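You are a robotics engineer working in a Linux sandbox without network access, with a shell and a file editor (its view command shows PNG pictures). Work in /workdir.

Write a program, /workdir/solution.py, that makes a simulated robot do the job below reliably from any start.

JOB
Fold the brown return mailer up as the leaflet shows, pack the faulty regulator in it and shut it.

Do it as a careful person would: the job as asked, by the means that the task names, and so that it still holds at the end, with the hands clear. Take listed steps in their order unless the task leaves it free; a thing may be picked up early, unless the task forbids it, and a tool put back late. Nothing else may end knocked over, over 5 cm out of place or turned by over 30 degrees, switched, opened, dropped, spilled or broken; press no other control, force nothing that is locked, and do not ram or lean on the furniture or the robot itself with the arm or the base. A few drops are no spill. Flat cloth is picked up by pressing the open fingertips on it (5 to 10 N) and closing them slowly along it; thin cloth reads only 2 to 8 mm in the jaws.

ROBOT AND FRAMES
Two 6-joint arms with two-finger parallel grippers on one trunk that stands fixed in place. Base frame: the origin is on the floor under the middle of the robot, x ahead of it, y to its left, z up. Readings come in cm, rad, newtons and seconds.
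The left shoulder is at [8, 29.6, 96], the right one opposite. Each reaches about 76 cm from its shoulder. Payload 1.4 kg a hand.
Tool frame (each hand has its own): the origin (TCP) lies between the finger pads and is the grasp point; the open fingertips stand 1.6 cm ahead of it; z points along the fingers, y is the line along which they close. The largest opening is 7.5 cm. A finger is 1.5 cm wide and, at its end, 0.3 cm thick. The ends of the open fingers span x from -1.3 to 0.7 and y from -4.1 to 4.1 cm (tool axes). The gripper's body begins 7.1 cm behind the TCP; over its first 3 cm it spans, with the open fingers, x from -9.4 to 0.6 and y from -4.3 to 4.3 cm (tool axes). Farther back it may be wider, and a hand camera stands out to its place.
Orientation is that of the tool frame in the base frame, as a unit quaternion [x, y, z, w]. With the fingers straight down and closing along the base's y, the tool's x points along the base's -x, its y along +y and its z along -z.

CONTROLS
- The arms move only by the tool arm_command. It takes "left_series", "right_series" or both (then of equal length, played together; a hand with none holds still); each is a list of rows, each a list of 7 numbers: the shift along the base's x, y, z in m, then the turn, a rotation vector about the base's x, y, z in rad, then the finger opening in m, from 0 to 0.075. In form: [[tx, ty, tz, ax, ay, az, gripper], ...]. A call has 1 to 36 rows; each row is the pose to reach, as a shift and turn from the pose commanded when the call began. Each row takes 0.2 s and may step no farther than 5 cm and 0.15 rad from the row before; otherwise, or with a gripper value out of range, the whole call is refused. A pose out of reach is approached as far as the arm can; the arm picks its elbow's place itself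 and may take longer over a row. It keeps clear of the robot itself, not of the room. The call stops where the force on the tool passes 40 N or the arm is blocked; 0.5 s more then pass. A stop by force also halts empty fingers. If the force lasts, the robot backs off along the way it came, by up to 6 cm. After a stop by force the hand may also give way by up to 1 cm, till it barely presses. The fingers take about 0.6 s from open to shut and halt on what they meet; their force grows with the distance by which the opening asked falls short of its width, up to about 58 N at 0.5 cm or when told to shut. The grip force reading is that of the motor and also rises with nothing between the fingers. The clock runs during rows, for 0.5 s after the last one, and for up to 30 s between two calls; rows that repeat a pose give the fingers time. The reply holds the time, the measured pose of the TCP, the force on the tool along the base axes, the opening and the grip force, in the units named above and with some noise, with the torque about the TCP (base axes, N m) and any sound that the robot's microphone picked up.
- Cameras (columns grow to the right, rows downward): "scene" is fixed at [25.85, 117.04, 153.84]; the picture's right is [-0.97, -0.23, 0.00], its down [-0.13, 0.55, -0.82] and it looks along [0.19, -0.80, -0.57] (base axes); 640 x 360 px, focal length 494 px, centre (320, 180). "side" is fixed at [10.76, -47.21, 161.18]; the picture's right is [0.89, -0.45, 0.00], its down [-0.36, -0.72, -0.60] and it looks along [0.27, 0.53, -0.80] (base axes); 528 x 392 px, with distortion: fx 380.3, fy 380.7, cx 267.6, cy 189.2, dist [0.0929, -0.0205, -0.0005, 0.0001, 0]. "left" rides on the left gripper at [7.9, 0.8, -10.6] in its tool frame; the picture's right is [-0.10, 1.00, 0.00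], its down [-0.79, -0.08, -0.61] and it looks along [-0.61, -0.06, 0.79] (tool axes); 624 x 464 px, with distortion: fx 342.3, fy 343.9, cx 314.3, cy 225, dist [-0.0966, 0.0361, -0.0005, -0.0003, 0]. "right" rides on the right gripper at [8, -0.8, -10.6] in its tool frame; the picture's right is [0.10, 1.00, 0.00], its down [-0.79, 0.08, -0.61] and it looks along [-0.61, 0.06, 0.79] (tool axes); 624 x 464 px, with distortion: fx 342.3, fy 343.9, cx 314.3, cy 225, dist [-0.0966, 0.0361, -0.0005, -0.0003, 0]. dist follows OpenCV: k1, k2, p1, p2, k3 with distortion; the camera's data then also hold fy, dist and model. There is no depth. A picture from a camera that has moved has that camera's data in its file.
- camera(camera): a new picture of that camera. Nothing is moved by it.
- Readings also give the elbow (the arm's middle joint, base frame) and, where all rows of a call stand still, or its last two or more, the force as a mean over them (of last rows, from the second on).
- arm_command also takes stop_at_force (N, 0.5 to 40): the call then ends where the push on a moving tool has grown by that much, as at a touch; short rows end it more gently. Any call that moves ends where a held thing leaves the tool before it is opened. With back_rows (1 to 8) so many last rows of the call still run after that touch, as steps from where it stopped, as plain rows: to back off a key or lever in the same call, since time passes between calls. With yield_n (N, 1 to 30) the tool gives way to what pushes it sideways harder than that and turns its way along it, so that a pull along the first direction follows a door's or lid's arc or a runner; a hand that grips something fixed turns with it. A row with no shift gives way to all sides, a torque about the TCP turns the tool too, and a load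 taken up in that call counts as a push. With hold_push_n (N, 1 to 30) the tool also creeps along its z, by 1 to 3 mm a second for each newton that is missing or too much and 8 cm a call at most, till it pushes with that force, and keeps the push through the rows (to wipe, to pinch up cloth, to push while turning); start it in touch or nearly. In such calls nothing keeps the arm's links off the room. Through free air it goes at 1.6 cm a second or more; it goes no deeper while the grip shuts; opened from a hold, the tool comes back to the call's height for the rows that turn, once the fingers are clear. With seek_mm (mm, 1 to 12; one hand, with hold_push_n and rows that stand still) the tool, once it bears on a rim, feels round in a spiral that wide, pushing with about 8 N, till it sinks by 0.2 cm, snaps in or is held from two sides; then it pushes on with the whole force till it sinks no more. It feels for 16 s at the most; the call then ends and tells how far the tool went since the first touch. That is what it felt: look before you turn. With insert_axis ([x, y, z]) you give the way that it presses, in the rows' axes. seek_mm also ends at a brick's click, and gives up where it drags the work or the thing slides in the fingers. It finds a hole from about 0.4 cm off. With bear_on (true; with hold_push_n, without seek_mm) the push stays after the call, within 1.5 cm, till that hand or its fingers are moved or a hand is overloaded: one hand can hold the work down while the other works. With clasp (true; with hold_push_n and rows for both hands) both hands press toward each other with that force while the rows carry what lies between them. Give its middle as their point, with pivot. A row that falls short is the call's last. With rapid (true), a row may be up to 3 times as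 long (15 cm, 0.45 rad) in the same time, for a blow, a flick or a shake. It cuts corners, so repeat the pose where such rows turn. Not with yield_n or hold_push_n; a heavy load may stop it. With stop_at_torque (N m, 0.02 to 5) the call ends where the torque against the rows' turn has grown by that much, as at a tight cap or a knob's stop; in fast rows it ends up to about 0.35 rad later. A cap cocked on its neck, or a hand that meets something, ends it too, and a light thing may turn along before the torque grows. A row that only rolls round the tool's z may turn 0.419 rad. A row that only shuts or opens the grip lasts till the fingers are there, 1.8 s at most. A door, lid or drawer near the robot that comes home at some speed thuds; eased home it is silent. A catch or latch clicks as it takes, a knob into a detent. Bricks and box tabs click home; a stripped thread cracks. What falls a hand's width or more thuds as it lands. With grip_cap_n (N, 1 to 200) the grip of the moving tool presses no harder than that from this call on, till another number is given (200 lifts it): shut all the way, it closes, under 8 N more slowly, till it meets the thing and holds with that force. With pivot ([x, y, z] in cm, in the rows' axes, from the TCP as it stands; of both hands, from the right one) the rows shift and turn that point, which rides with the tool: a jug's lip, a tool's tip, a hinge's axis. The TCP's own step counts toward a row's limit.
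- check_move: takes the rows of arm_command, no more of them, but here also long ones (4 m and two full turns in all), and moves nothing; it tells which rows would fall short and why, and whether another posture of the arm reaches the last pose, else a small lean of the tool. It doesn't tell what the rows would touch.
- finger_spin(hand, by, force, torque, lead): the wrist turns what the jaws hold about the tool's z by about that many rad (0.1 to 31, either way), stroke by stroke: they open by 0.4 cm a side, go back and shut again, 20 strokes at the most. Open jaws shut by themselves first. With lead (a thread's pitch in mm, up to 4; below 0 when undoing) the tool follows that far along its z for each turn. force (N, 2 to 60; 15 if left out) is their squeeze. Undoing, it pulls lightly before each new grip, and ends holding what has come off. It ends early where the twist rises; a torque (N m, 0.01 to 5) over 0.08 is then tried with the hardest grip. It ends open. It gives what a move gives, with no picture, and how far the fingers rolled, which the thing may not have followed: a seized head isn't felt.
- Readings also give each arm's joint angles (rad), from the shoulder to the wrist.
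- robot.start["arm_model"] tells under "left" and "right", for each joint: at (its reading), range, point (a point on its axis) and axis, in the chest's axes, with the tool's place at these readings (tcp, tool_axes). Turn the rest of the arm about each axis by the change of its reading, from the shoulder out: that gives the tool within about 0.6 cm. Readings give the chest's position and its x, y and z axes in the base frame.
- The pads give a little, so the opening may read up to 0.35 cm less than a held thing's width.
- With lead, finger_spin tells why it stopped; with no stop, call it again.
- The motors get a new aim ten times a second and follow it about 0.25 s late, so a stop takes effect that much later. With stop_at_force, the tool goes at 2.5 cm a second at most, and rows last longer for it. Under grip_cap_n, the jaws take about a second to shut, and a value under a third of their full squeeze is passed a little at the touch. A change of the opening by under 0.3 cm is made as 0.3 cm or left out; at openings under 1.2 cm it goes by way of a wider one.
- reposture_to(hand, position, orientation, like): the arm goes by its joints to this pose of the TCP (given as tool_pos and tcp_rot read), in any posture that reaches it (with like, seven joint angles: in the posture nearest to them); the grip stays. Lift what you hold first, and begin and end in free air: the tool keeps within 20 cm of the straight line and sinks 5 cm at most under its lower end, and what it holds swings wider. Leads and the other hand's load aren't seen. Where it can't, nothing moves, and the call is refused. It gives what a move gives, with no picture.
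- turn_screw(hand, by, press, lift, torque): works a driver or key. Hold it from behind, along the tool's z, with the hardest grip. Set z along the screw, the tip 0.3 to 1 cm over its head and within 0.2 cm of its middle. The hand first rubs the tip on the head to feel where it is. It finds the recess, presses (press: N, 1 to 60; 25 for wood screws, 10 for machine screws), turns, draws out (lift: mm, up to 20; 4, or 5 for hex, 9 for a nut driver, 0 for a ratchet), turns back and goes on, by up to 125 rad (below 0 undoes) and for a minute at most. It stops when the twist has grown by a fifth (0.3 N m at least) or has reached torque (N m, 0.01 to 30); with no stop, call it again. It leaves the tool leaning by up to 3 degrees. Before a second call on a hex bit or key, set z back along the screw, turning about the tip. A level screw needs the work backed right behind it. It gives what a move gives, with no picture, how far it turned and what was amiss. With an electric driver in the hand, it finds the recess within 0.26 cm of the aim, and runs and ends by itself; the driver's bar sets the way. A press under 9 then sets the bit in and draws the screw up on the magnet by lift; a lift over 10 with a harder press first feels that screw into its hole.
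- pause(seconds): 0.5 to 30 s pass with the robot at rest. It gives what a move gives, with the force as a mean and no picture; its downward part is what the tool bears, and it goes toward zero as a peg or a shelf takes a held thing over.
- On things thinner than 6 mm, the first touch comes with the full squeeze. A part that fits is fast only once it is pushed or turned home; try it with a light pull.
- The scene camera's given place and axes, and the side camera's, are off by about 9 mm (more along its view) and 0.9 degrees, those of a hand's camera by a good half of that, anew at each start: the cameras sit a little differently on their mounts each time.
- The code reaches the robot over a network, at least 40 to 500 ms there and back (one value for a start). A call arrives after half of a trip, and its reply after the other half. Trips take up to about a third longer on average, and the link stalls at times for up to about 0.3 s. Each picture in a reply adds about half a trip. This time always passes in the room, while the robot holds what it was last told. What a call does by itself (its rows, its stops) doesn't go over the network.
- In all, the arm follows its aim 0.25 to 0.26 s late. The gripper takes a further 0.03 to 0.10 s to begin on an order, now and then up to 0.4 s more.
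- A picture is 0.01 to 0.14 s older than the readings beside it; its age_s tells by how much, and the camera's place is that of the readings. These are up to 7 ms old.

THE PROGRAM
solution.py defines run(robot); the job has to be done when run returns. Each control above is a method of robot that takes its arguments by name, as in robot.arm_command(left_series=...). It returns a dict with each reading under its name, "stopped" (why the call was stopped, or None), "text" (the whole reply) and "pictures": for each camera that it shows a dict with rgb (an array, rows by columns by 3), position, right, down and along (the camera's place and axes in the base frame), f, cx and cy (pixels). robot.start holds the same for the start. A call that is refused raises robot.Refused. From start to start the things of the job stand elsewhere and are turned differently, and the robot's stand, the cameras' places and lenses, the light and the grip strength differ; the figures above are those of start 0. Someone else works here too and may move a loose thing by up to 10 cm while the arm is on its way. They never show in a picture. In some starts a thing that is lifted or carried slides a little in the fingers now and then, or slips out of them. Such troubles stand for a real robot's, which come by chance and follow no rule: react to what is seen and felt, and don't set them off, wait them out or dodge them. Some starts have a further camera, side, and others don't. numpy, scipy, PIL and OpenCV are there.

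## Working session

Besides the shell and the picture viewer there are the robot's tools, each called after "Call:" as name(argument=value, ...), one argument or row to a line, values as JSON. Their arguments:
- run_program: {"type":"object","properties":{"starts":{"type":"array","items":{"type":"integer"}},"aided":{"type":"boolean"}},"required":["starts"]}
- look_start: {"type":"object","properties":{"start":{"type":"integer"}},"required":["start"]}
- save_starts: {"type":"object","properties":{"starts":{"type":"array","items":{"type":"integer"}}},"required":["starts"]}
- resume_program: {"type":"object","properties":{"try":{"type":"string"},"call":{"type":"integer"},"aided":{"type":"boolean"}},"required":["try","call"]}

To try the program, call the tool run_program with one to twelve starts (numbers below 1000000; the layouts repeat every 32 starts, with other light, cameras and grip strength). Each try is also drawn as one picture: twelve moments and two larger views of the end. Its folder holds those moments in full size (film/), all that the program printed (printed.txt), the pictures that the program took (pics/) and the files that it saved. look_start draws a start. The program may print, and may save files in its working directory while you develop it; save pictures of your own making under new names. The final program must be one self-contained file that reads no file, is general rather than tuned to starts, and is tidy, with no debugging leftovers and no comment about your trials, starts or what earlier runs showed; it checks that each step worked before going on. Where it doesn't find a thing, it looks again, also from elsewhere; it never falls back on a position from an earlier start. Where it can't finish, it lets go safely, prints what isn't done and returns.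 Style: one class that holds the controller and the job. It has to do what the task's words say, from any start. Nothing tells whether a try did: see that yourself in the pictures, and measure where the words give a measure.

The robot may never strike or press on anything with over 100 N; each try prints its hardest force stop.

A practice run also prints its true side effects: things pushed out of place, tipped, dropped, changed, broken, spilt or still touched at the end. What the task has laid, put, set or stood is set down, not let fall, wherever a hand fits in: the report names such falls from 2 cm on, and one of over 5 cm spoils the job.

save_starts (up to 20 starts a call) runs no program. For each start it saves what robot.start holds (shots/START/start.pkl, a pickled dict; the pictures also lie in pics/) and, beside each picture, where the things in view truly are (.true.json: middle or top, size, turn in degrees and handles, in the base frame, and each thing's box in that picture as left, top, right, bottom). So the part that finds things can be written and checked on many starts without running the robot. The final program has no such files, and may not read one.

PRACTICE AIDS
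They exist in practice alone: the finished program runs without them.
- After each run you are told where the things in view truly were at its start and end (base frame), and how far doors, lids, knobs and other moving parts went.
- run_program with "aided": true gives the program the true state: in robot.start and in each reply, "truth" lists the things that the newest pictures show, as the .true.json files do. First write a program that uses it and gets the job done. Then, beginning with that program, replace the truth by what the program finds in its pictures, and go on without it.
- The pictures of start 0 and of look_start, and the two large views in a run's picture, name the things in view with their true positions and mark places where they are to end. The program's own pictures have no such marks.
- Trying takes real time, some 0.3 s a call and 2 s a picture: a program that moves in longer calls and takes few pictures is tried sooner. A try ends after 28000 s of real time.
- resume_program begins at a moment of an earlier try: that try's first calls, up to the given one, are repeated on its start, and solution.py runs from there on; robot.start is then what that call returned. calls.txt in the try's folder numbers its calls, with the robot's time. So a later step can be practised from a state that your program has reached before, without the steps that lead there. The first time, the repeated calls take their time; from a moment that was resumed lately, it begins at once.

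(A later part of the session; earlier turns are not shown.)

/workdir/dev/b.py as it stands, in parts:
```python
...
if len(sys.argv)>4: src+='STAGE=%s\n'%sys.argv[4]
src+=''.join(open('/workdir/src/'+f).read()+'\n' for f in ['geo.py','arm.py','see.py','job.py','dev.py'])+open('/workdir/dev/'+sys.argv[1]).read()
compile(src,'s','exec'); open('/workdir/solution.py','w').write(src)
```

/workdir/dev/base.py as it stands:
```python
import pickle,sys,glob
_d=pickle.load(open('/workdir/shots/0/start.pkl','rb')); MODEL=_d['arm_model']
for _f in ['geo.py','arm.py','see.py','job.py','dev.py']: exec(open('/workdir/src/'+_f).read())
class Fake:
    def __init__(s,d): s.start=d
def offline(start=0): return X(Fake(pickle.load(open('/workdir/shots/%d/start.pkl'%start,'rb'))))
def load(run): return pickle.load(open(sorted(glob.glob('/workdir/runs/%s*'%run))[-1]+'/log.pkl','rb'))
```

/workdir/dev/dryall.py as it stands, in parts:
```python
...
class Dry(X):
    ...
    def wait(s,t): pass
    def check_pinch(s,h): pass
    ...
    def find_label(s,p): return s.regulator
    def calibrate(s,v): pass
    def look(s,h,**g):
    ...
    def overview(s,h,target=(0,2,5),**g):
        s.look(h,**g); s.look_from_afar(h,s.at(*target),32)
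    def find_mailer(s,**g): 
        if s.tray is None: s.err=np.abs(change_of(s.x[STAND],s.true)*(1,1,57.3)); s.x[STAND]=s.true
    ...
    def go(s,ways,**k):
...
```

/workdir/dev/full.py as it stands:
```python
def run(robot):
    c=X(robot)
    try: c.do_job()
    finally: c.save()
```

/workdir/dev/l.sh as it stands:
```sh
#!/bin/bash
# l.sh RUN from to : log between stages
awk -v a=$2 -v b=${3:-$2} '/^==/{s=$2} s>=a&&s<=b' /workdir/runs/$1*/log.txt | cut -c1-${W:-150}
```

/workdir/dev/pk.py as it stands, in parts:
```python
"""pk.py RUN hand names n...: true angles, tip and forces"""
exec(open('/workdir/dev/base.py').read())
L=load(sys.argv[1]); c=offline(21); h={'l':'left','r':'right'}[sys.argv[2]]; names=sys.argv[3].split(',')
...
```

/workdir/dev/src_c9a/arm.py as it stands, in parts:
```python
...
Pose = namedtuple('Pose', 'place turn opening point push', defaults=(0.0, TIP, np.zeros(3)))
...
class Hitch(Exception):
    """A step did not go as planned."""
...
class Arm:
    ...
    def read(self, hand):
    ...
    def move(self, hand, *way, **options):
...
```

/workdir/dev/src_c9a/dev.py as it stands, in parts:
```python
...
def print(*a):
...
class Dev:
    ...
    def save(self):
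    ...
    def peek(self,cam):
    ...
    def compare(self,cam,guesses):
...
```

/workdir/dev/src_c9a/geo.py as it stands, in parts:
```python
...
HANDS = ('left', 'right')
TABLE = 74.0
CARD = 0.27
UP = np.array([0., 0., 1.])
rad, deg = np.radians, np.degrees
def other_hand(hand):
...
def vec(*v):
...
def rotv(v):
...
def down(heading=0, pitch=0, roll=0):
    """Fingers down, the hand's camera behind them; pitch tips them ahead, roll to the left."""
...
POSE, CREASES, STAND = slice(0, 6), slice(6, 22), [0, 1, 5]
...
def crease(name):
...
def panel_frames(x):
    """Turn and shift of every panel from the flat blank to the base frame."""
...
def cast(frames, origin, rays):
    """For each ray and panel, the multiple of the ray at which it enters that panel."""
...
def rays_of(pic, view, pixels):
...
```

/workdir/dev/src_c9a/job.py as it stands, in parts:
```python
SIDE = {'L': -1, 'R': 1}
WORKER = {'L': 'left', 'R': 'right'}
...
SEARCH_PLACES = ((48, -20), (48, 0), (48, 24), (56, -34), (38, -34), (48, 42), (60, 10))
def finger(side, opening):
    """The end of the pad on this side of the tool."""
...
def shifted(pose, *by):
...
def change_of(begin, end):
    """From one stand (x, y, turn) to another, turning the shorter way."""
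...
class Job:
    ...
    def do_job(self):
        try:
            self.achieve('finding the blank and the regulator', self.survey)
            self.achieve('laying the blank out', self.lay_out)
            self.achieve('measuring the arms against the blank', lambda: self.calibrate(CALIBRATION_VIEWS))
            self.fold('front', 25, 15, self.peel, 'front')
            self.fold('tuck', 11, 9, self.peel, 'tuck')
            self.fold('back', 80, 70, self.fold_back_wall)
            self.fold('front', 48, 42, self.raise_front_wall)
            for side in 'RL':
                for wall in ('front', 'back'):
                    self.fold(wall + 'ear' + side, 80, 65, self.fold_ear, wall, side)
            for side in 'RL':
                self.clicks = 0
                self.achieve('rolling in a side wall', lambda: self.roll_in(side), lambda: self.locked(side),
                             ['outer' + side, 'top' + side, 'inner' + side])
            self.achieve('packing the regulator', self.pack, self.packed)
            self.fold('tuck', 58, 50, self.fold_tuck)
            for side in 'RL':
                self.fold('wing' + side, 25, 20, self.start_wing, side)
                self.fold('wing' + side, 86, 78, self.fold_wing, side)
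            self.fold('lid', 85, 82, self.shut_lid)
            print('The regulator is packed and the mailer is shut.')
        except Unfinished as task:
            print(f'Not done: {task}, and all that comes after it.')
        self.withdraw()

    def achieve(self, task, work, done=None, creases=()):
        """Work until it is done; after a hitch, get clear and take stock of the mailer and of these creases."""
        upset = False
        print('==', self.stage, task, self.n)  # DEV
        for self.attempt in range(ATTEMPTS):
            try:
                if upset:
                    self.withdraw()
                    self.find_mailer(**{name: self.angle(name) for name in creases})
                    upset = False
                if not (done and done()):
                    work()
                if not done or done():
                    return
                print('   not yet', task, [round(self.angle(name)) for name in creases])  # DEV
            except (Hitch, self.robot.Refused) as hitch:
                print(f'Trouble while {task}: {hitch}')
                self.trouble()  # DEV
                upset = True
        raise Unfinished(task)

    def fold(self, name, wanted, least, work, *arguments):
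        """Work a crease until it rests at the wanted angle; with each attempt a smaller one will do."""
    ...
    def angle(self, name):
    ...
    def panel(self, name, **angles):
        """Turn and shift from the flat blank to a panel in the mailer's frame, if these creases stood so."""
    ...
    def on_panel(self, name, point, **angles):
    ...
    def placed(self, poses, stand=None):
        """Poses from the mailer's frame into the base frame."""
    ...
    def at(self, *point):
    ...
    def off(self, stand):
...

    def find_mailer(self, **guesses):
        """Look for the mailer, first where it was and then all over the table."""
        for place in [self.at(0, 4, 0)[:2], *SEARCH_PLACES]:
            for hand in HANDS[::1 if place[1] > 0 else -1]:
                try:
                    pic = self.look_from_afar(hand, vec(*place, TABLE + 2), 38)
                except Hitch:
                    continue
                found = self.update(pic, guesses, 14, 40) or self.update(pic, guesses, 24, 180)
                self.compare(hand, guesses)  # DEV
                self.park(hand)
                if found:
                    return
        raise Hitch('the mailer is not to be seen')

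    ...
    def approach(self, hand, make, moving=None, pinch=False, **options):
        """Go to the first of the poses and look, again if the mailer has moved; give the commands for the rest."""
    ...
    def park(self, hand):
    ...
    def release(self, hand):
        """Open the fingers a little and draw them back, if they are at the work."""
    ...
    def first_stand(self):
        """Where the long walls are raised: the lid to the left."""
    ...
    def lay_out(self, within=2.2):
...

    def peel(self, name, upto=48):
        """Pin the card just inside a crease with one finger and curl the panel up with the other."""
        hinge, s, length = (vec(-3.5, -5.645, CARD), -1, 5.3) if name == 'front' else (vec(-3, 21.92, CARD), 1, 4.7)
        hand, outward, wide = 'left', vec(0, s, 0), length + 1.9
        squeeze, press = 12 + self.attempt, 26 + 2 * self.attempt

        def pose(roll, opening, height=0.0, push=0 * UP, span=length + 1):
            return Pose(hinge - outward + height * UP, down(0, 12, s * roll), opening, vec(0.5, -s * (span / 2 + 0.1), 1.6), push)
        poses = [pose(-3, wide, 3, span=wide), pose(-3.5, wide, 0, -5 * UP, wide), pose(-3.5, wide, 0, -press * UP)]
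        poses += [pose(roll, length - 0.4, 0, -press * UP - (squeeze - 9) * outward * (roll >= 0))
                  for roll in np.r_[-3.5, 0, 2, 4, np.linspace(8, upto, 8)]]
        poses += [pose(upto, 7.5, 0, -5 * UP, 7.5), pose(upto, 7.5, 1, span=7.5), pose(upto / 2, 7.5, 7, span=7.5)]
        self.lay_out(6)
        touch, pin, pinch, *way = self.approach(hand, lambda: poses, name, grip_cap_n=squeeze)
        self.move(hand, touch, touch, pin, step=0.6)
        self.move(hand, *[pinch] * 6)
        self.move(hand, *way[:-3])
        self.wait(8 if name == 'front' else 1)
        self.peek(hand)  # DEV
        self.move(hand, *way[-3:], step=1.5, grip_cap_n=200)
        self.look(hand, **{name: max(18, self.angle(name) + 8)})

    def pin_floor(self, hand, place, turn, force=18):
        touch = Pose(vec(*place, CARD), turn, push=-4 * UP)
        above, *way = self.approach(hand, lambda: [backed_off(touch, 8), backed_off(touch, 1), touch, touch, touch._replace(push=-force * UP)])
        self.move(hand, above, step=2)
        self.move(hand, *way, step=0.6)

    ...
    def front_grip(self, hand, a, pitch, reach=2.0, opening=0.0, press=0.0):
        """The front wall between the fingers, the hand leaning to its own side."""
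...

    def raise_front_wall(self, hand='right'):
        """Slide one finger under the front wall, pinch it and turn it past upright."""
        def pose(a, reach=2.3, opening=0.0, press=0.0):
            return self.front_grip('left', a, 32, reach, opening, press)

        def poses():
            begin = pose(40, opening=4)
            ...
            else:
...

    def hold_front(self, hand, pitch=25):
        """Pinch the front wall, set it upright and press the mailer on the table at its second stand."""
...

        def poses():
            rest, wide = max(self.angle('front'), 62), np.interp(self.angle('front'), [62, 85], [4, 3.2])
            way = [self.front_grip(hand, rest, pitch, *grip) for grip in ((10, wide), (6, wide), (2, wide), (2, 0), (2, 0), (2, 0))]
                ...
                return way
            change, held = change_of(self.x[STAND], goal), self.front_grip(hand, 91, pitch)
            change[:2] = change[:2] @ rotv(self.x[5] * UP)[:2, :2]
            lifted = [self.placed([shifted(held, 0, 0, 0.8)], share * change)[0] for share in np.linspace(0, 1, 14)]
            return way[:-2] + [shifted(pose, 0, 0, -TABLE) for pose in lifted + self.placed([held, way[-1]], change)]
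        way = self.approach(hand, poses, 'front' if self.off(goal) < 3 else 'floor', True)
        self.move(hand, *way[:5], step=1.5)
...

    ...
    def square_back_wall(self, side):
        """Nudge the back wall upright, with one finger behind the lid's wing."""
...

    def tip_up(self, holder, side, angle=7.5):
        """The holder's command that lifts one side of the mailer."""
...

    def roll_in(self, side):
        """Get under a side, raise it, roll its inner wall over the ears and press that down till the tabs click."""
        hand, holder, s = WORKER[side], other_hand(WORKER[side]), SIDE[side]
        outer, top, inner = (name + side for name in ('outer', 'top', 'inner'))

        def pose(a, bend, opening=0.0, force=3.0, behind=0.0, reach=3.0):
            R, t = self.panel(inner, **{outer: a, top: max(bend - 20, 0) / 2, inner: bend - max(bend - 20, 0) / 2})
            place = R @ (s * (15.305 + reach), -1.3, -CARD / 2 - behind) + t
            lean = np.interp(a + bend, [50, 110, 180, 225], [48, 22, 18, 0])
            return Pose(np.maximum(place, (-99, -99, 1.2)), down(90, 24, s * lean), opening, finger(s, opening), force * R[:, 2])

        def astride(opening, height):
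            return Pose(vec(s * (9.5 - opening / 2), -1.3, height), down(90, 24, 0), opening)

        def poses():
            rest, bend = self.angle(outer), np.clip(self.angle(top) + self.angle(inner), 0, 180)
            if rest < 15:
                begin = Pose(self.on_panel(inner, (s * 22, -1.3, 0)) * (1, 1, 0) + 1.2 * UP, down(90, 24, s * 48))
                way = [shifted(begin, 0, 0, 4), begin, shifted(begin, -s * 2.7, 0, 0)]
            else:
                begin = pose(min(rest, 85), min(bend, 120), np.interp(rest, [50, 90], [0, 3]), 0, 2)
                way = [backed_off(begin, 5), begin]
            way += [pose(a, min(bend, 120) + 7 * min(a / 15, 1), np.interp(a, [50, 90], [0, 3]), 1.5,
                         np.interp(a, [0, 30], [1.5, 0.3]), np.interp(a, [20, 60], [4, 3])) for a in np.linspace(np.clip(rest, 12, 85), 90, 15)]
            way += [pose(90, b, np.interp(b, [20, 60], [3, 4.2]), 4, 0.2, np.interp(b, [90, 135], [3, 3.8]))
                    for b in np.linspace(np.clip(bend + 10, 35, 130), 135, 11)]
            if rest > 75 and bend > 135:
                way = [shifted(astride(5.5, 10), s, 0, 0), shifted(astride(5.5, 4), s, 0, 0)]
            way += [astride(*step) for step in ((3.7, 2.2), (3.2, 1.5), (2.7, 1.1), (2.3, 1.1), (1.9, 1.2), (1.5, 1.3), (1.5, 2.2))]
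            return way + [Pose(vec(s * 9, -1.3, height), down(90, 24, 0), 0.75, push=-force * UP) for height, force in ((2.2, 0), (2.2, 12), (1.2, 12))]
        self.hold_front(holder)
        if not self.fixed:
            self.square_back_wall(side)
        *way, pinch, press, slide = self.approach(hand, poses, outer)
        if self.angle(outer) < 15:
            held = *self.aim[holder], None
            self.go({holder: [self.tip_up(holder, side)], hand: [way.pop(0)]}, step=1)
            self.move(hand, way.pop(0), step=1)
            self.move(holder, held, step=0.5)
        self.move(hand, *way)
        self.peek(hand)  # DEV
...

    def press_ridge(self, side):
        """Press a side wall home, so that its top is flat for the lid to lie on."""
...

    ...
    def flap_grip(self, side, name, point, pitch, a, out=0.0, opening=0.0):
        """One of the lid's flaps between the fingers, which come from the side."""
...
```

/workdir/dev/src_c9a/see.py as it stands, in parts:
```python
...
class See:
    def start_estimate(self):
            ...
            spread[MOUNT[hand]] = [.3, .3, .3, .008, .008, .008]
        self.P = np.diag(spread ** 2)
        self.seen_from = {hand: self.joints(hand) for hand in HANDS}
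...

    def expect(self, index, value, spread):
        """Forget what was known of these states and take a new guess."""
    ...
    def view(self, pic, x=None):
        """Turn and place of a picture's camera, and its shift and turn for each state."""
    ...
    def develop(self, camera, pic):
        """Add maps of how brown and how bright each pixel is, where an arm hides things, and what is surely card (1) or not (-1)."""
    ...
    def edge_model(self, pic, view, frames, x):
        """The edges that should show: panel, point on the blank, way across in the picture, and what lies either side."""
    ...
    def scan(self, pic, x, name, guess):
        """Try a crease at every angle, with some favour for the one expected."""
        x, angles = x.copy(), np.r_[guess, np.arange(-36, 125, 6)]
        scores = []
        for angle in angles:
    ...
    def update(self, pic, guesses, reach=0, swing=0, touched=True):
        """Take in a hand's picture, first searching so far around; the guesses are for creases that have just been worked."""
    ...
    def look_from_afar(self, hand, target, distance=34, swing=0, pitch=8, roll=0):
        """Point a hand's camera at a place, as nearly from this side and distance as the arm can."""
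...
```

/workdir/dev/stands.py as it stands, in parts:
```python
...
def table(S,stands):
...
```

```bash
cd /workdir
cat > dev/ed.py <<'E'
class Ed:
    def __init__(s,f): s.p='/workdir/src/'+f+'.py'; s.s=open(s.p).read()
    def __call__(s,a,b):
        assert s.s.count(a)==1,(s.s.count(a),a); s.s=s.s.replace(a,b); open(s.p,'w').write(s.s)
    def between(s,a,b,new):
        i=s.s.index(a); j=s.s.index(b,i+1); s.s=s.s[:i]+new+s.s[j:]; open(s.p,'w').write(s.s)
job,see,arm,geo,dev=map(Ed,'job see arm geo dev'.split())
E
python3 - <<'E'
exec(open('/workdir/dev/ed.py').read())
job("""            self.fold('front', 25, 15, self.peel, 'front')
            self.fold('tuck', 11, 9, self.peel, 'tuck')
""","""            self.fold('tuck', 11, 9, self.peel_tuck)
""")
job.between("    def peel(self, name, upto=48):","    def pin_floor",'''    def peel_tuck(self, hand='left', upto=48):
        """Pin the lid just inside the crease with one finger and curl the flap up with the other."""
        squeeze, press = 12 + self.attempt, -25 * UP

        def pose(roll, opening, height=0.0, push=0 * UP, span=5.7):
            return Pose(vec(-3, 20.92, CARD + height), down(0, 12, roll), opening, vec(0.5, -span / 2 - 0.1, 1.6), push)
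        poses = [pose(-3, 6.6, 3, span=6.6), pose(-3.5, 6.6, 0, -5 * UP, 6.6), pose(-3.5, 6.6, 0, press)]
        poses += [pose(roll, 4.3, 0, press - (0, (squeeze - 9) * (roll >= 0), 0)) for roll in np.r_[-3.5, 0, 2, 4, np.linspace(8, upto, 8)]]
        poses += [pose(upto, 7.5, 0, -5 * UP, 7.5), pose(upto, 7.5, 1, span=7.5), pose(upto / 2, 7.5, 7, span=7.5)]
        self.lay_out(6)
        touch, pin, pinch, *way = self.approach(hand, lambda: poses, 'tuck', grip_cap_n=squeeze)
        self.move(hand, touch, touch, pin, step=0.6)
        self.move(hand, *[pinch] * 6)
        self.move(hand, *way[:-3], *[way[-4]] * 8)
        self.peek(hand)  # DEV
        self.move(hand, *way[-3:], step=1.5, grip_cap_n=200)
        self.look(hand, tuck=self.angle('tuck') + 18)

''')
job.between("    def raise_front_wall(self","    def hold_front",'''    def carried(self, pose, goal):
        """The poses by which a hand that holds the mailer so lifts it to another stand."""
        change = change_of(self.x[STAND], goal)
        change[:2] = change[:2] @ rotv(self.x[5] * UP)[:2, :2]
        lifted = [self.placed([shifted(pose, 0, 0, 0.8)], share * change)[0] for share in np.linspace(0, 1, 14)]
        return [shifted(pose, 0, 0, -TABLE) for pose in lifted + self.placed([pose], change)]

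    def hold_tuck(self, hand):
        """Pinch the top of the upright lid, and take the mailer back to its first stand if it has strayed."""
        goal = self.first_stand()

        def poses():
            way = [self.flap_grip('L', 'tuck', (2, 24), 15, self.angle('tuck'), out, opening)
                   for out, opening in ((8, 5), (4, 5), (0, 5), (0, 0), (0, 0), (0, 0))]
            return way + (self.carried(way[-1], goal) if self.off(goal) > 3.5 else [])
        way = self.approach(hand, poses, 'floor', True)
        self.move(hand, *way[:5], step=1.5)
        self.check_pinch(hand)
        if way[5:]:
            self.expect(STAND, goal, (0.7, 0.7, rad(3)))
            self.move(hand, *way[5:], step=1.5, turn=0.08, carrying=True)

    def tipped(self, holder, pivot, axis, angle):
        """The holder's command that tips the mailer about this line on the table."""
        (p, R), turn = self.aim[holder], rotv(rad(angle) * rotv(self.x[5] * UP) @ axis)
        return self.at(*pivot) + turn @ (p - self.at(*pivot)) + 0.3 * UP, turn @ R, None

    def raise_front_wall(self):
        """Tip the mailer back by its lid, slide one finger under the front wall, pinch that and turn it past upright."""
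        holder, hand = HANDS

        def pose(a, reach=2.3, opening=0.0, press=0.0):
            return self.front_grip('left', a, 32, reach, opening, press)

        def poses():
            pinch = pose(40)
            low = pinch._replace(place=vec(-3.5, -8.6, 1.0), opening=6.5, point=finger(-1, 6.5))
            way = [shifted(low, 0, -4.5, 4), shifted(low, 0, -4, 0.2), low]
            way += [Pose(low.place + (pinch.place - low.place) * k, low.turn, 6.5 * (1 - k), finger(-1, 6.5 * (1 - k))) for k in np.linspace(0.2, 1, 5)]
            way += [pinch] * 3 + [pose(a, press=5) for a in np.linspace(45, 98, 9)]
            return way + [pose(a) for a in (90, 75, 60)] + [pose(60, opening=3.5)] * 3 + [pose(60, 9, 3.5)]
        self.hold_tuck(holder)
        outside, under, *way = self.approach(hand, poses, 'floor', True)
        held = *self.aim[holder], None
        self.go({holder: [self.tipped(holder, (0, 5.8, 0), (-1, 0, 0), 14 * (self.angle('front') < 20))], hand: [outside]}, step=1)
        self.move(hand, under, step=1)
        self.peek(hand)  # DEV
        self.move(holder, held, step=1)
        self.release(holder)
        self.move(hand, *way[:-16], step=1.5)
        self.check_pinch(hand)
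        self.park(holder)
        self.move(hand, *way[-16:-7], step=1.5)
        self.wait(12)
        self.peek(hand)  # DEV
        self.move(hand, *way[-7:], step=1.5)
        self.look(hand, front=57)

''')
job("""            change, held = change_of(self.x[STAND], goal), self.front_grip(hand, 91, pitch)
            change[:2] = change[:2] @ rotv(self.x[5] * UP)[:2, :2]
            lifted = [self.placed([shifted(held, 0, 0, 0.8)], share * change)[0] for share in np.linspace(0, 1, 14)]
            return way[:-2] + [shifted(pose, 0, 0, -TABLE) for pose in lifted + self.placed([held, way[-1]], change)]
""","""            moved = self.carried(self.front_grip(hand, 91, pitch), goal)
            return way[:-2] + moved + [moved[-1]._replace(push=way[-1].push)]
""")
job("np.interp(self.angle('front'), [62, 85], [4, 3.2])","np.interp(self.angle('front'), [45, 58, 85], [5.2, 4, 3.2])")
job.between("    def tip_up(self","    def roll_in","")
job.between("    def roll_in(self, side):","    def press_ridge",'''    def roll_in(self, side):
        """Get under a side, raise it, roll its inner wall over the ears and stroke that down till the tabs click."""
        hand, holder, s = WORKER[side], other_hand(WORKER[side]), SIDE[side]
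        outer, top, inner = (name + side for name in ('outer', 'top', 'inner'))

        def pose(a, bend, opening=0.0, force=3.0, behind=0.0, reach=3.0):
            R, t = self.panel(inner, **{outer: a, top: max(bend - 20, 0) / 2, inner: bend - max(bend - 20, 0) / 2})
            place = R @ (s * (15.305 + reach), -1.3, -CARD / 2 - behind) + t
            lean = np.interp(a + bend, [50, 110, 180, 225], [48, 22, 18, 0])
            return Pose(np.maximum(place, (-99, -99, 1.2)), down(90, 24, s * lean), opening, finger(s, opening), force * R[:, 2])

        def behind_outer(a, behind=0.0):
            place = self.on_panel(outer, (s * 12.8, -1.3, -CARD / 2 - behind), **{outer: a})
            return Pose(np.maximum(place, (-99, -99, 1.2)), down(90, 24, s * 45), 6.0, finger(-s, 6.0))

        def astride(opening, height, force=0.0):
            return Pose(vec(s * (9.45 - opening / 2), -1.3, height), down(90, 24, 0), opening, push=-force * UP)

        def poses():
            rest, bend = self.angle(outer), max(self.angle(top) + self.angle(inner), 0)
            if bend > 70:
                way = [shifted(behind_outer(rest, 1), 2 * s, 0, 6), behind_outer(rest, 1), *map(behind_outer, np.linspace(rest, 90, 6))]
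            else:
                begin = Pose(self.on_panel(inner, (s * 22, -1.3, 0)) * (1, 1, 0) + 1.2 * UP, down(90, 24, s * 48))
                way = [shifted(begin, 0, 0, 4), begin, shifted(begin, -s * 2.7, 0, 0)]
                way += [pose(a, bend + 7 * min(a / 15, 1), np.interp(a, [50, 90], [0, 3]), 1.5,
                             np.interp(a, [0, 30], [1.5, 0.3]), np.interp(a, [20, 60], [4, 3])) for a in np.linspace(np.clip(rest, 12, 85), 90, 15)]
            way += [pose(90, b, np.interp(b, [20, 60], [3, 4.2]), 4, 0.2, np.interp(b, [90, 135], [3, 3.8]))
                    for b in np.linspace(np.clip(bend + 10, 35, 120), 135, 11)]
            way += [astride(*step) for step in ((3.7, 2.2), (3.2, 1.5), (2.7, 1.1), (2.3, 1.1), (1.9, 1.2), (1.5, 1.3), (0.8, 1.3))]
            return way + [astride(1.5, 3), astride(0.8, 3), astride(0.8, 3, 10), astride(0.8, 1.1, 14)]
        self.hold_front(holder)
        if not self.fixed:
            self.square_back_wall(side)
        *way, raised, pinch, press, slide = self.approach(hand, poses, outer)
        if self.angle(outer) < 15:
            held = *self.aim[holder], None
            self.go({holder: [self.tipped(holder, (-s * 9.3, 0, 0), (0, -s, 0), 7.5)], hand: [way.pop(0)]}, step=1)
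            self.move(hand, way.pop(0), step=1)
            self.move(holder, held, step=0.5)
        self.move(hand, *way[:-6])
        self.wait(20)
        self.peek(hand)  # DEV
        self.move(hand, *way[-6:], way[-1], way[-1])
        self.peek(hand)  # DEV
        for name in (outer, top, inner):
            self.expect(crease(name), rad(90), rad(3))
        for opening in (0.8, 0.7, 0.9, 0.75):
            if self.clicks >= 2:
                break
            self.move(hand, (*self.read(hand), 1.5), (None, None, 1.5), raised, *[(*pinch[:2], opening)] * 4)
            self.peek(hand)  # DEV
            self.move(hand, *[(*command[:2], opening) for command in (press, slide, slide)], step=0.2)
            self.peek(hand)  # DEV
        self.release(hand)
        if not self.clicks:
            return self.overview(hand, (s * 8, 0, 3), **{outer: 53, top: 55, inner: 65})
        self.press_ridge(side)
        if self.clicks >= 2 - self.attempt // 2:
            self.fixed += [outer, top, inner, 'frontear' + side, 'backear' + side]

''')
# perception
job("""                    self.find_mailer(**{name: self.angle(name) for name in creases})
                    upset = False
""","""                    self.find_mailer(creases)
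                    upset = False
                self.before = self.x.copy()
""")
job.between("    def find_mailer(self","    def calibrate",'''    def find_mailer(self, creases=()):
        """Look for the mailer, first where it was and then all over the table; these creases may or may not have been folded."""
        cases = [{name: deg(x[crease(name)]) for name in creases} for x in (self.x, self.before)][:1 + bool(creases)]
        for place in [self.at(0, 4, 0)[:2], *SEARCH_PLACES]:
            for hand in HANDS[::1 if place[1] > 0 else -1]:
                try:
                    pic = self.look_from_afar(hand, vec(*place, TABLE + 2), 38)
                except Hitch:
                    continue
                found = any(self.update(pic, guesses, *around) for around in ((14, 40), (24, 180)) for guesses in cases)
                self.compare(hand, cases[0])  # DEV
                self.park(hand)
                if found:
                    return
        raise Hitch('the mailer is not to be seen')

''')
see("""        \"\"\"Try a crease at every angle, with some favour for the one expected.\"\"\"
        x, angles = x.copy(), np.r_[guess, np.arange(-36, 125, 6)]
""","""        \"\"\"Try a crease at the angles about and between its former one and the one expected, with some favour for that.\"\"\"
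        low, high = sorted((guess, deg(self.before[crease(name)])))
        x, angles = x.copy(), np.r_[guess, np.arange(low - 16, high + 17, 3 if name in ('back', 'lid') else 5)]
""")
see("self.P = np.diag(spread ** 2)","self.P, self.before = np.diag(spread ** 2), self.x.copy()")
E
sed -i 's/def find_mailer(s,\*\*g): /def find_mailer(s,*g): /' dev/dryall.py; python3 dev/dryall.py 21 7 8 15; grep -n "Trouble\|plan" dev/dry8.txt | head
```

```text
21 err [0. 0. 2.] e22 A [39.5 15. ] B [ 42.    11.   -84.01] str 1 room 2.1 17s [] 
7 err [0. 1. 1.] e28 A [43. 15.] B [ 42.    11.   -84.01] str 2 room 3.3 18s [] 
8 err [1. 2. 0.] e38 A [47.5 15. ] B [ 45.    11.   -87.91] str 2 room 7.6 21s [] 
15 err [1. 2. 0.] e32 A [43. 20.] B [ 41.17  16.   -82.92] str 5 room 6.1 25s [] 
13:   plan right floor tilt 4 margin 0.57 gap -0.5 19 27
14:   plan right floor tilt 4 margin 0.57 gap -0.5 19 27
20:   plan left front tilt 0 margin 0.44 gap -0.5 10 11
21:   plan left front tilt 0 margin 0.44 gap -0.5 10 11
25:   plan right None tilt 4 margin 0.42 gap -0.3 7 9
```

```bash
cd /workdir; python3 - <<'E'
exec(open('/workdir/dev/ed.py').read())
job("outside, under, *way = self.approach(hand, poses, 'floor', True)","outside, under, *way = self.approach(hand, poses, 'front', True)")
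E
python3 dev/b.py full.py
```

```text
(no output)
```

Call:
run_program(
  starts=[7,21],
  aided=true,
)

```text
start 7: the program ran to its end; ended at 890 s after 309 calls; force stops 0; side effects: none; picture: runs/064_start7/film.png
truly, at the start (base frame, cm): brown return mailer middle [46.5, 20.9, 74.1], turned -17.0 degrees; faulty regulator middle [52.2, -13.7, 76.0], turned 155.0 degrees; brown return mailer inside top [46.7, 21.3, 74.3], turned -17.0 degrees; brown return mailer left outer wall middle [35.1, 24.5, 74.1], turned to -0.0 degrees (shut 90.0, open 0.0); brown return mailer left wall top middle [32.2, 25.4, 74.1], turned to -0.0 degrees (shut 90.0, open 0.0); brown return mailer left front ear middle [33.2, 16.6, 74.1], turned to -0.0 degrees (shut 90.0, open 0.0); brown return mailer left inner wall middle [29.4, 26.3, 74.1], turned to 0.0 degrees (shut 90.0, open 0.0); brown return mailer left back ear middle [38.1, 32.2, 74.1], turned to 0.0 degrees (shut 90.0, open 0.0); brown return mailer front wall middle [44.1, 13.0, 74.1], turned to 0.0 degrees (shut 90.0, open 0.0); brown return mailer back wall middle [49.0, 28.9, 74.1], turned to -0.0 degrees (shut 90.0, open 0.0); brown return mailer left lid wing middle [41.9, 39.8, 74.1], turned to 0.0 degrees (shut 90.0, open 0.0); brown return mailer lid middle [51.5, 36.6, 74.1], turned to -0.0 degrees (shut 90.0, open 0.0); brown return mailer right outer wall middle [58.0, 17.3, 74.1], turned to -0.0 degrees (shut 90.0, open 0.0); brown return mailer right front ear middle [55.0, 9.7, 74.1], turned to -0.0 degrees (shut 90.0, open 0.0); brown return mailer right back ear middle [59.9, 25.3, 74.1], turned to 0.0 degrees (shut 90.0, open 0.0); brown return mailer right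 wall top middle [60.8, 16.4, 74.1], turned to 0.0 degrees (shut 90.0, open 0.0)
truly, at the end (base frame, cm): brown return mailer middle [40.9, 17.6, 74.1], turned -83.0 degrees; faulty regulator middle [52.2, -13.7, 76.0], turned 155.0 degrees; brown return mailer inside top [41.3, 17.6, 74.3], turned -83.0 degrees; brown return mailer left inner wall middle [38.6, 35.3, 74.2], turned to -0.0 degrees (shut 90.0, open 0.0); brown return mailer left lid wing middle [45.5, 28.4, 85.1], turned to 0.2 degrees (shut 90.0, open 0.0); brown return mailer left wall top middle [39.0, 32.4, 74.2], turned to 0.0 degrees (shut 90.0, open 0.0); brown return mailer left outer wall middle [39.4, 29.5, 74.2], turned to 0.6 degrees (shut 90.0, open 0.0); brown return mailer left front ear middle [36.7, 25.7, 76.6], turned to 97.5 degrees (shut 90.0, open 0.0); brown return mailer left back ear middle [42.9, 27.0, 76.7], turned to 87.6 degrees (shut 90.0, open 0.0); brown return mailer tuck flap middle [46.0, 18.2, 92.5], turned to 24.9 degrees (shut 90.0, open 0.0); brown return mailer lid middle [46.8, 18.3, 84.9], turned to -1.1 degrees (shut 90.0, open 0.0); brown return mailer front wall middle [35.4, 16.8, 76.8], turned to 90.6 degrees (shut 90.0, open 0.0); brown return mailer back wall middle [46.6, 18.3, 76.8], turned to 89.3 degrees (shut 90.0, open 0.0); regulator tray middle [52.6, -13.9, 74.7], turned 155.0 degrees; brown return mailer right wall top middle [42.1, 8.6, 79.5], turned to 83.0 degrees (shut 90.0, open 0.0)
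truly, parts that move: brown return mailer left outer wall turns from 90 (shut) to 0 (open) degrees: -0 at the start, -0 to 5.7 on the way, 0.6 at the end; brown return mailer left wall top turns from 90 (shut) to 0 (open) degrees: -0 at the start, -0 to 0.2 on the way, 0 at the end; brown return mailer left front ear turns from 90 (shut) to 0 (open) degrees: -0 at the start, -0 to 164 on the way, 97.5 at the end; brown return mailer left inner wall turns from 90 (shut) to 0 (open) degrees: 0 at the start, 0 to 0 on the way, -0 at the end; brown return mailer left back ear turns from 90 (shut) to 0 (open) degrees: 0 at the start, -54 to 148.2 on the way, 87.6 at the end; brown return mailer front wall turns from 90 (shut) to 0 (open) degrees: 0 at the start, 0 to 90.8 on the way, 90.6 at the end; brown return mailer back wall turns from 90 (shut) to 0 (open) degrees: -0 at the start, -0 to 153.2 on the way, 89.3 at the end; brown return mailer left lid wing turns from 90 (shut) to 0 (open) degrees: 0 at the start, 0 to 0.3 on the way, 0.2 at the end
11 309 #308 l (41.5 16.9 -84) err(0.6 -0.7 -1.5)  | front=90 788/26 s8

start 21: the program ran to its end; ended at 299 s after 138 calls; force stops 0; side effects: none; picture: runs/064_start21/film.png
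truly, at the start (base frame, cm): brown return mailer middle [44.0, 16.5, 74.1], turned -2.0 degrees; faulty regulator middle [47.3, -27.8, 76.0], turned 5.0 degrees; brown return mailer inside top [44.0, 16.9, 74.3], turned -2.0 degrees; brown return mailer left front ear middle [32.3, 8.6, 74.1], turned to -0.0 degrees (shut 90.0, open 0.0); brown return mailer front wall middle [43.8, 8.2, 74.1], turned to 0.0 degrees (shut 90.0, open 0.0); brown return mailer left lid wing middle [34.3, 33.3, 74.1], turned to 0.0 degrees (shut 90.0, open 0.0); regulator tray middle [46.9, -27.8, 74.7], turned 5.0 degrees; brown return mailer left outer wall middle [32.0, 16.8, 74.1], turned to -0.0 degrees (shut 90.0, open 0.0); brown return mailer left wall top middle [29.0, 16.9, 74.1], turned to 0.0 degrees (shut 90.0, open 0.0); brown return mailer tuck flap middle [44.6, 40.7, 74.1], turned to -0.0 degrees (shut 90.0, open 0.0); brown return mailer left inner wall middle [26.1, 17.0, 74.1], turned to 0.0 degrees (shut 90.0, open 0.0); brown return mailer left back ear middle [32.8, 25.0, 74.1], turned to 0.0 degrees (shut 90.0, open 0.0); brown return mailer right front ear middle [55.2, 8.0, 74.1], turned to -0.0 degrees (shut 90.0, open 0.0); brown return mailer lid middle [44.4, 32.9, 74.1], turned to -0.0 degrees (shut 90.0, open 0.0); brown return mailer back wall middle [44.2, 24.8, 74.1], turned to -0.0 degrees (shut 90.0, open 0.0); brown return mailer right outer wall middle [56.0, 16.2, 74.1], turned to -0.0 degrees (shut 90.0, open 0.0)
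truly, at the end (base frame, cm): brown return mailer middle [41.6, 14.1, 74.1], turned 0.0 degrees; faulty regulator middle [47.3, -27.8, 76.0], turned 5.0 degrees; brown return mailer inside top [41.6, 14.5, 74.3], turned 0.0 degrees; brown return mailer left lid wing middle [31.5, 20.5, 85.0], turned to 0.3 degrees (shut 90.0, open 0.0); brown return mailer tuck flap middle [41.6, 20.3, 92.6], turned to 18.6 degrees (shut 90.0, open 0.0); brown return mailer lid middle [41.6, 20.5, 84.9], turned to -0.3 degrees (shut 90.0, open 0.0); regulator tray middle [46.9, -27.8, 74.7], turned 5.0 degrees; brown return mailer left back ear middle [30.4, 21.1, 76.6], turned to -26.4 degrees (shut 90.0, open 0.0); brown return mailer back wall middle [41.6, 19.9, 76.8], turned to 86.3 degrees (shut 90.0, open 0.0); brown return mailer right lid wing middle [51.7, 20.4, 85.0], turned to 0.2 degrees (shut 90.0, open 0.0); brown return mailer left outer wall middle [29.6, 14.2, 74.2], turned to 0.2 degrees (shut 90.0, open 0.0); brown return mailer left wall top middle [26.6, 14.2, 74.2], turned to -0.0 degrees (shut 90.0, open 0.0); brown return mailer right back ear middle [52.9, 20.8, 76.6], turned to -24.2 degrees (shut 90.0, open 0.0); brown return mailer left inner wall middle [23.7, 14.2, 74.2], turned to -0.0 degrees (shut 90.0, open 0.0)
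truly, parts that move: brown return mailer left front ear turns from 90 (shut) to 0 (open) degrees: -0 at the start, -0 to 0.3 on the way, 0.3 at the end; brown return mailer front wall turns from 90 (shut) to 0 (open) degrees: 0 at the start, 0 to 0.7 on the way, -0 at the end; brown return mailer left lid wing turns from 90 (shut) to 0 (open) degrees: 0 at the start, 0 to 0.3 on the way, 0.3 at the end; brown return mailer left outer wall turns from 90 (shut) to 0 (open) degrees: -0 at the start, -0 to 0.3 on the way, 0.2 at the end; brown return mailer left wall top turns from 90 (shut) to 0 (open) degrees: 0 at the start, 0 to 0 on the way, -0 at the end; brown return mailer tuck flap turns from 90 (shut) to 0 (open) degrees: -0 at the start, -0 to 49.1 on the way, 18.6 at the end; brown return mailer left inner wall turns from 90 (shut) to 0 (open) degrees: 0 at the start, 0 to 0 on the way, -0 at the end; brown return mailer left back ear turns from 90 (shut) to 0 (open) degrees: 0 at the start, -49.4 to 0.2 on the way, -26.4 at the end
6 138 Not done: folding the crease "front", and all that comes after it.
```

```bash
cd /workdir; python3 dev/s.py 64
```

```text
## 064_start21 138 299.0 s arm_command drags 1 | Not done: folding the crease "front", and all that comes after it.
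  [6] Trouble while folding the crease "front": the fingers did not take the card
  [6] at #84 <lambda>>raise_front_wall>check_pinch
  [6] Trouble while folding the crease "front": the fingers did not take the card
  [6] at #101 <lambda>>raise_front_wall>check_pinch
  [6] Trouble while folding the crease "front": the fingers did not take the card
  [6] at #118 <lambda>>raise_front_wall>check_pinch
  [6] Trouble while folding the crease "front": the fingers did not take the card
  [6] at #135 <lambda>>raise_front_wall>check_pinch
  [6] Not done: folding the crease "front", and all that comes after it.
## 064_start7 309 890.0 s arm_command drags 2 | #308 l (41.5 16.9 -84) err(0.6 -0.7 -1.5)  | front=90 788/26 s8 
  [6] Trouble while folding the crease "front": the fingers did not take the card
  [6] at #94 <lambda>>raise_front_wall>check_pinch
  [6] Trouble while folding the crease "front": the fingers did not take the card
  [6] at #111 <lambda>>raise_front_wall>check_pinch
  [6] Trouble while folding the crease "front": the fingers did not take the card
  [6] at #128 <lambda>>raise_front_wall>check_pinch
  [11] Trouble while rolling in a side wall: the mailer is not as expected
  [11] at #227 <lambda>>roll_in>press_ridge>approach>look
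  [11] Trouble while rolling in a side wall: the mailer is not as expected
  [11] at #248 <lambda>>roll_in>approach>look
  [11] Trouble while rolling in a side wall: the mailer is not as expected
  [11] at #276 <lambda>>roll_in>press_ridge>approach>look
  [11] #300 ['the right forearm leant on something, up to 5 N']
  [11] Trouble while rolling in a side wall: the mailer is not as expected
  [11] at #304 <lambda>>roll_in>press_ridge>approach>look
  [11] Not done: rolling in a side wall, and all that comes after it.
```

```bash
cd /workdir; dev/l.sh 064_start21 5 6 | head -16; python3 dev/pk.py 064_start21 l front,back,lid,tuck 72-82;  python3 dev/pk.py 064_start21 r front 77-84; dev/l.sh 064_start7 11 | head -22; python3 dev/mont.py 064_start21 3 420 72-85
```

```text
== 5 folding the crease "back" 59
  goal [39.5  15.    0.05] [42.   11.   -1.47] edge 22.5
#61 l (40.9 15.5 2) err(-0.5 0.6 1.0)  |  494/1 s5 
#63 r (40.9 15.6 2) err(-0.5 0.7 1.0)  |  687/5 s4 
#68 peek l  back 152 lid -9 tuck 16 backearL -49 backearR -49 F [-0.73  4.43 12.6 ] w 0.0
#73 l (41.3 15.7 2) err(-0.1 0.8 0.9) back 91 lid -0 backearL -26 backearR -26 | back=90 lid=1 tuck=16 backearL=-30 backearR=-27 540/6 s3 f0.64
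== 6 folding the crease "front" 73
#75 l (41.4 15.7 2) err(-0.0 0.8 1.0)  |  603/8 s2 
   pinch 0.22
   plan right front tilt 4 margin 0.62 gap -1.1 19 27
#78 r (41.0 15.6 1) err(-0.4 0.8 0.2)  |  576/5 s3 
   plan right front tilt 0 margin 0.68 gap -1.2 19 27
#81 peek r  back 78 F [-1.56 -2.36  2.5 ] w 6.49
   pinch 0.0
Trouble while folding the crease "front": the fingers did not take the card
   at #84 <lambda>>raise_front_wall>check_pinch
72 tip [-5.5   4.91 25.23] z [ 0.14 -0.06 -0.99] F [-4.  1. -4.] w 7.48 0.1 
73 tip [-5.91  5.17 25.16] z [ 0.13 -0.04 -0.99] F [-4.  1. -4.] w 7.48 0.1 front 0.7 back 90.8 lid -0.0 tuck 17.9
74 tip [-4.17  2.36 25.78] z [ 0.26  0.29 -0.92] F [-5.  4. -3.] w 4.98 0.1 
75 tip [-4.37  2.42 25.78] z [ 0.25  0.29 -0.92] F [-5.  4. -3.] w 4.98 0.1 front 0.7 back 90.8 lid -0.0 tuck 17.9
76 tip [-2.04  4.84 18.38] z [ 0.26  0.31 -0.92] F [-1. -1.  2.] w 0.22 55.9 
77 tip [-2.04  4.86 18.39] z [ 0.26  0.31 -0.92] F [-1. -0.  2.] w 0.22 56.2 
78 tip [-1.77  4.9  18.38] z [ 0.25  0.31 -0.92] F [-1. -0.  2.] w 0.22 56.2 front 0.7 back 90.5 lid -0.1 tuck 17.7
79 tip [-1.96  9.26 18.39] z [ 0.25  0.08 -0.96] F [ 4. -1.  0.] w 0.22 56.4 
80 tip [-1.96  9.29 18.4 ] z [ 0.25  0.08 -0.96] F [ 4. -1. -0.] w 0.22 55.7 
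81 tip [-1.96  9.29 18.4 ] z [ 0.25  0.08 -0.96] F [ 4. -1. -0.] w 0.22 55.7 front 0.7 back 77.6 lid -0.3 tuck 17.4
82 tip [-1.85  4.91 18.42] z [ 0.26  0.31 -0.92] F [-4.  4. -1.] w 0.22 56.0 
77 tip [ -3.51 -10.98   7.43] z [ 0.59  0.62 -0.53] F [-1. -1.  2.] w 6.49 0.1 
78 tip [ -3.   -10.9    7.44] z [ 0.58  0.62 -0.53] F [-1. -1.  2.] w 6.49 0.1 front 0.7
79 tip [ -3.52 -10.58   3.63] z [ 0.53  0.65 -0.55] F [-3. -1.  3.] w 6.49 0.1 
80 tip [-3.48 -6.37  3.75] z [ 0.53  0.66 -0.53] F [-2. -2.  2.] w 6.49 0.0 
81 tip [-3.48 -6.37  3.75] z [ 0.53  0.66 -0.53] F [-2. -2.  2.] w 6.49 0.0 front 0.7
82 tip [-3.47 -6.36  3.76] z [ 0.53  0.66 -0.53] F [-1. -3.  2.] w 6.49 0.1 
83 tip [-3.47 -6.36  3.75] z [ 0.53  0.66 -0.53] F [-2. -1.  2.] w 6.49 0.0 
84 tip [-3.42 -7.31  1.68] z [ 0.53  0.64 -0.55] F [-1.  0.  2.] w 0.0 42.1 
== 11 rolling in a side wall 196
#198 r (44.5 16.4 -82) err(-0.2 -0.9 -1.2) front 52 | front=54 1215/20 s12 
#201 l (44.8 16.3 -82) err(0.1 -1.0 -1.0)  |  637/60 s4 
   pinch 0.21
#205 r (41.0 17.1 -83) err(-0.3 -0.7 -1.5) front 89 |  742/23 s8 f0.32
#207 r (41.7 17.1 -82) err(0.4 -0.7 -1.1)  |  256/1 s8 
#212 r (41.9 17.1 -82) err(0.7 -0.7 -1.0) back 92 |  517/11 s6 
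#218 peek r  outerR 90 topR 99 innerR 42 F [-0.69  0.9   2.7 ] w 3.54
#220 peek r  topR 73 innerR 108 F [-3.13  3.75  5.5 ] w 0.91
#222 peek r tilt 1 topR 80 innerR 101 F [-4.95  2.98 -1.1 ] w 0.88
  #223 ['heard: click, click']
#224 peek r   F [ 0.93 -2.85 25.7 ] w 0.88
#227 r (41.9 17.1 -82) err(0.8 -0.7 -0.4)  | topR!(80)=90 innerR!(99)=90 614/466 s5 f0.15
Trouble while rolling in a side wall: the mailer is not as expected
   at #227 <lambda>>roll_in>press_ridge>approach>look
#231 l (41.6 17.1 -83) err(0.5 -0.7 -0.8)  | front=89 topR!(80)=89 innerR!(99)=88 1077/80 s6 
#234 l (41.6 17.3 -83) err(0.5 -0.5 -1.3)  | outerR=89 topR=81 innerR=98 795/5 s9 f0.63
   plan left front tilt 4 margin 0.79 gap -0.8 10 11
#237 l (41.5 17.0 -83) err(0.4 -0.8 -1.1)  |  1136/47 s3 
   plan left front tilt 4 margin 0.80 gap -0.6 10 11
   pinch 0.21
#241 r (41.6 16.9 -83) err(0.5 -0.8 -1.0)  |  537/33 s2 f0.46
4 (1260, 624)
```

View /workdir/dev/m.png

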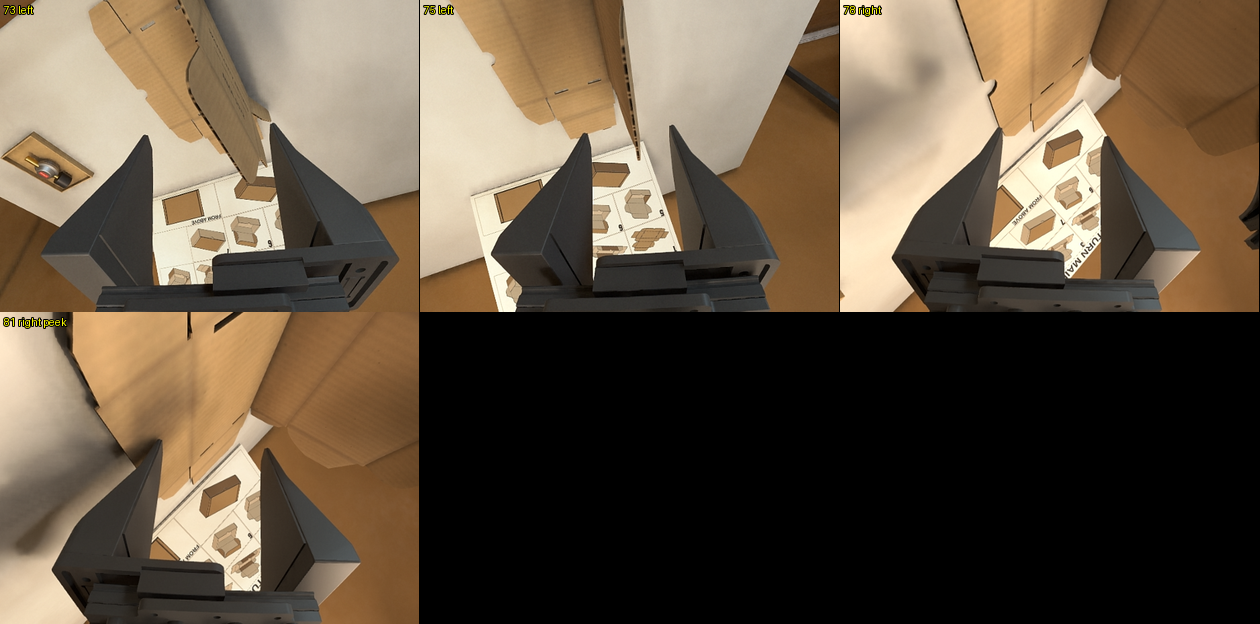

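```bash
cd /workdir; cat > dev/ov.py <<'E'
"""ov.py RUN n...: picture with the estimate's edges, and the card map against the model"""
exec(open('/workdir/dev/base.py').read())
from PIL import Image
L=load(sys.argv[1]); c=offline(21); out=[]
for n in map(int,sys.argv[2:]):
    e=[e for e in L if e['n']==n][0]; c.__dict__.update(pickle.loads(e['state'])); c.reply=e['r']
    pic=c.develop(e['cam'],e['pic']); view=c.view(pic)[0]; im=pic['rgb'].copy()
    _,_,px,_,kind=c.edge_model(pic,view,panel_frames(c.x),c.x)
    for p in px: cv2.circle(im,tuple(np.round(p).astype(int).tolist()),1,(0,0,255),-1)
    card=pic['card'][4::8,4::8].ravel(); cov=np.isfinite(cast(panel_frames(c.x),view[1],rays_of(pic,view,pic['pixels'])).min(1))
    for p,k,v in zip(pic['pixels'],card,cov):
        if abs(k)>.5 and (k>0)!=v: cv2.circle(im,tuple(p.tolist()),2,(255,0,0) if k>0 else (0,255,0),-1)
    cv2.putText(im,str(n),(5,20),0,.7,(255,255,0),2); out.append(im)
while len(out)%2 and len(out)>1: out.append(out[0]*0)
Image.fromarray(np.vstack([np.hstack(out[i:i+2]) for i in range(0,len(out),2)])).save('/workdir/dev/m.png')
E
python3 dev/ov.py 064_start7 227 248
```

```text
(no output)
```

View /workdir/dev/m.png

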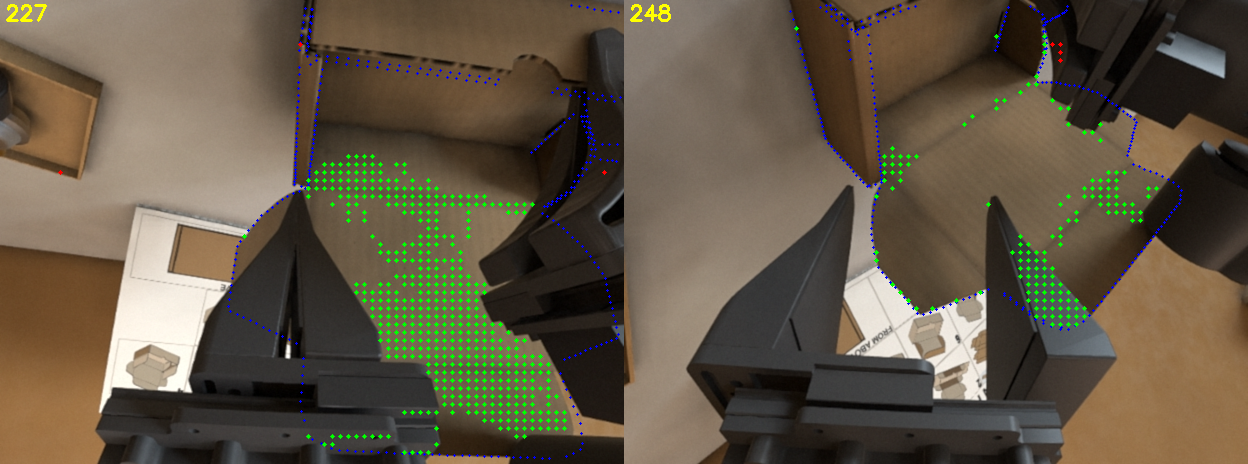

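```bash
cd /workdir; cat > /tmp/a.py <<'E'
exec(open('/workdir/dev/base.py').read())
L=load('064_start7'); c=offline(21)
P=[e for e in L if e['kind']=='pic']
builtins.print([ (e['n'],round(float(pickle.loads(e['state'])['grey'].get('right',0)),2)) for e in P if e['cam']=='right' and e['tag']!='peek'][::2])
for n,pts in ((227,[(420,300),(450,380),(400,120),(400,30),(200,100),(250,30),(230,190),(260,260)]),(248,[(380,130),(420,290),(330,250),(100,150),(230,100)])):
    e=[e for e in L if e['n']==n][0]; c.__dict__.update(pickle.loads(e['state'])); c.reply=e['r']; pic=c.develop(e['cam'],e['pic'])
    for u,v in pts: builtins.print(n,(u,v),pic['rgb'][v,u],'brown %.2f bright %.2f'%(pic['brown'][v,u],pic['bright'][v,u]))
E
python3 /tmp/a.py
```

```text
[(14, 0.15), (18, 0.08), (23, 0.16), (37, 0.11), (56, 0.11), (60, 0.12), (88, 0.19), (122, 0.18), (151, 0.22), (161, 0.18), (168, 0.2), (178, 0.11), (205, 0.13), (212, 0.19), (241, 0.12), (248, 0.24), (263, 0.11), (276, 0.24), (291, 0.11), (304, 0.24)]
227 (420, 300) [111  98  75] brown 0.12 bright -0.32
227 (450, 380) [108  93  72] brown 0.13 bright -0.36
227 (400, 120) [71 56 36] brown 0.33 bright -0.83
227 (400, 30) [106  85  62] brown 0.25 bright -0.44
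227 (200, 100) [153 136 118] brown 0.00 bright 0.01
227 (250, 30) [115  99  82] brown 0.07 bright -0.29
227 (230, 190) [177 162 146] brown -0.06 bright 0.18
227 (260, 260) [45 42 37] brown -0.09 bright -1.08
248 (380, 130) [129 107  81] brown 0.20 bright -0.11
248 (420, 290) [80 84 87] brown -0.33 bright -0.34
248 (330, 250) [100  83  64] brown 0.17 bright -0.33
248 (100, 150) [117 103  91] brown -0.00 bright -0.12
248 (230, 100) [68 47 26] brown 0.60 bright -0.85
```

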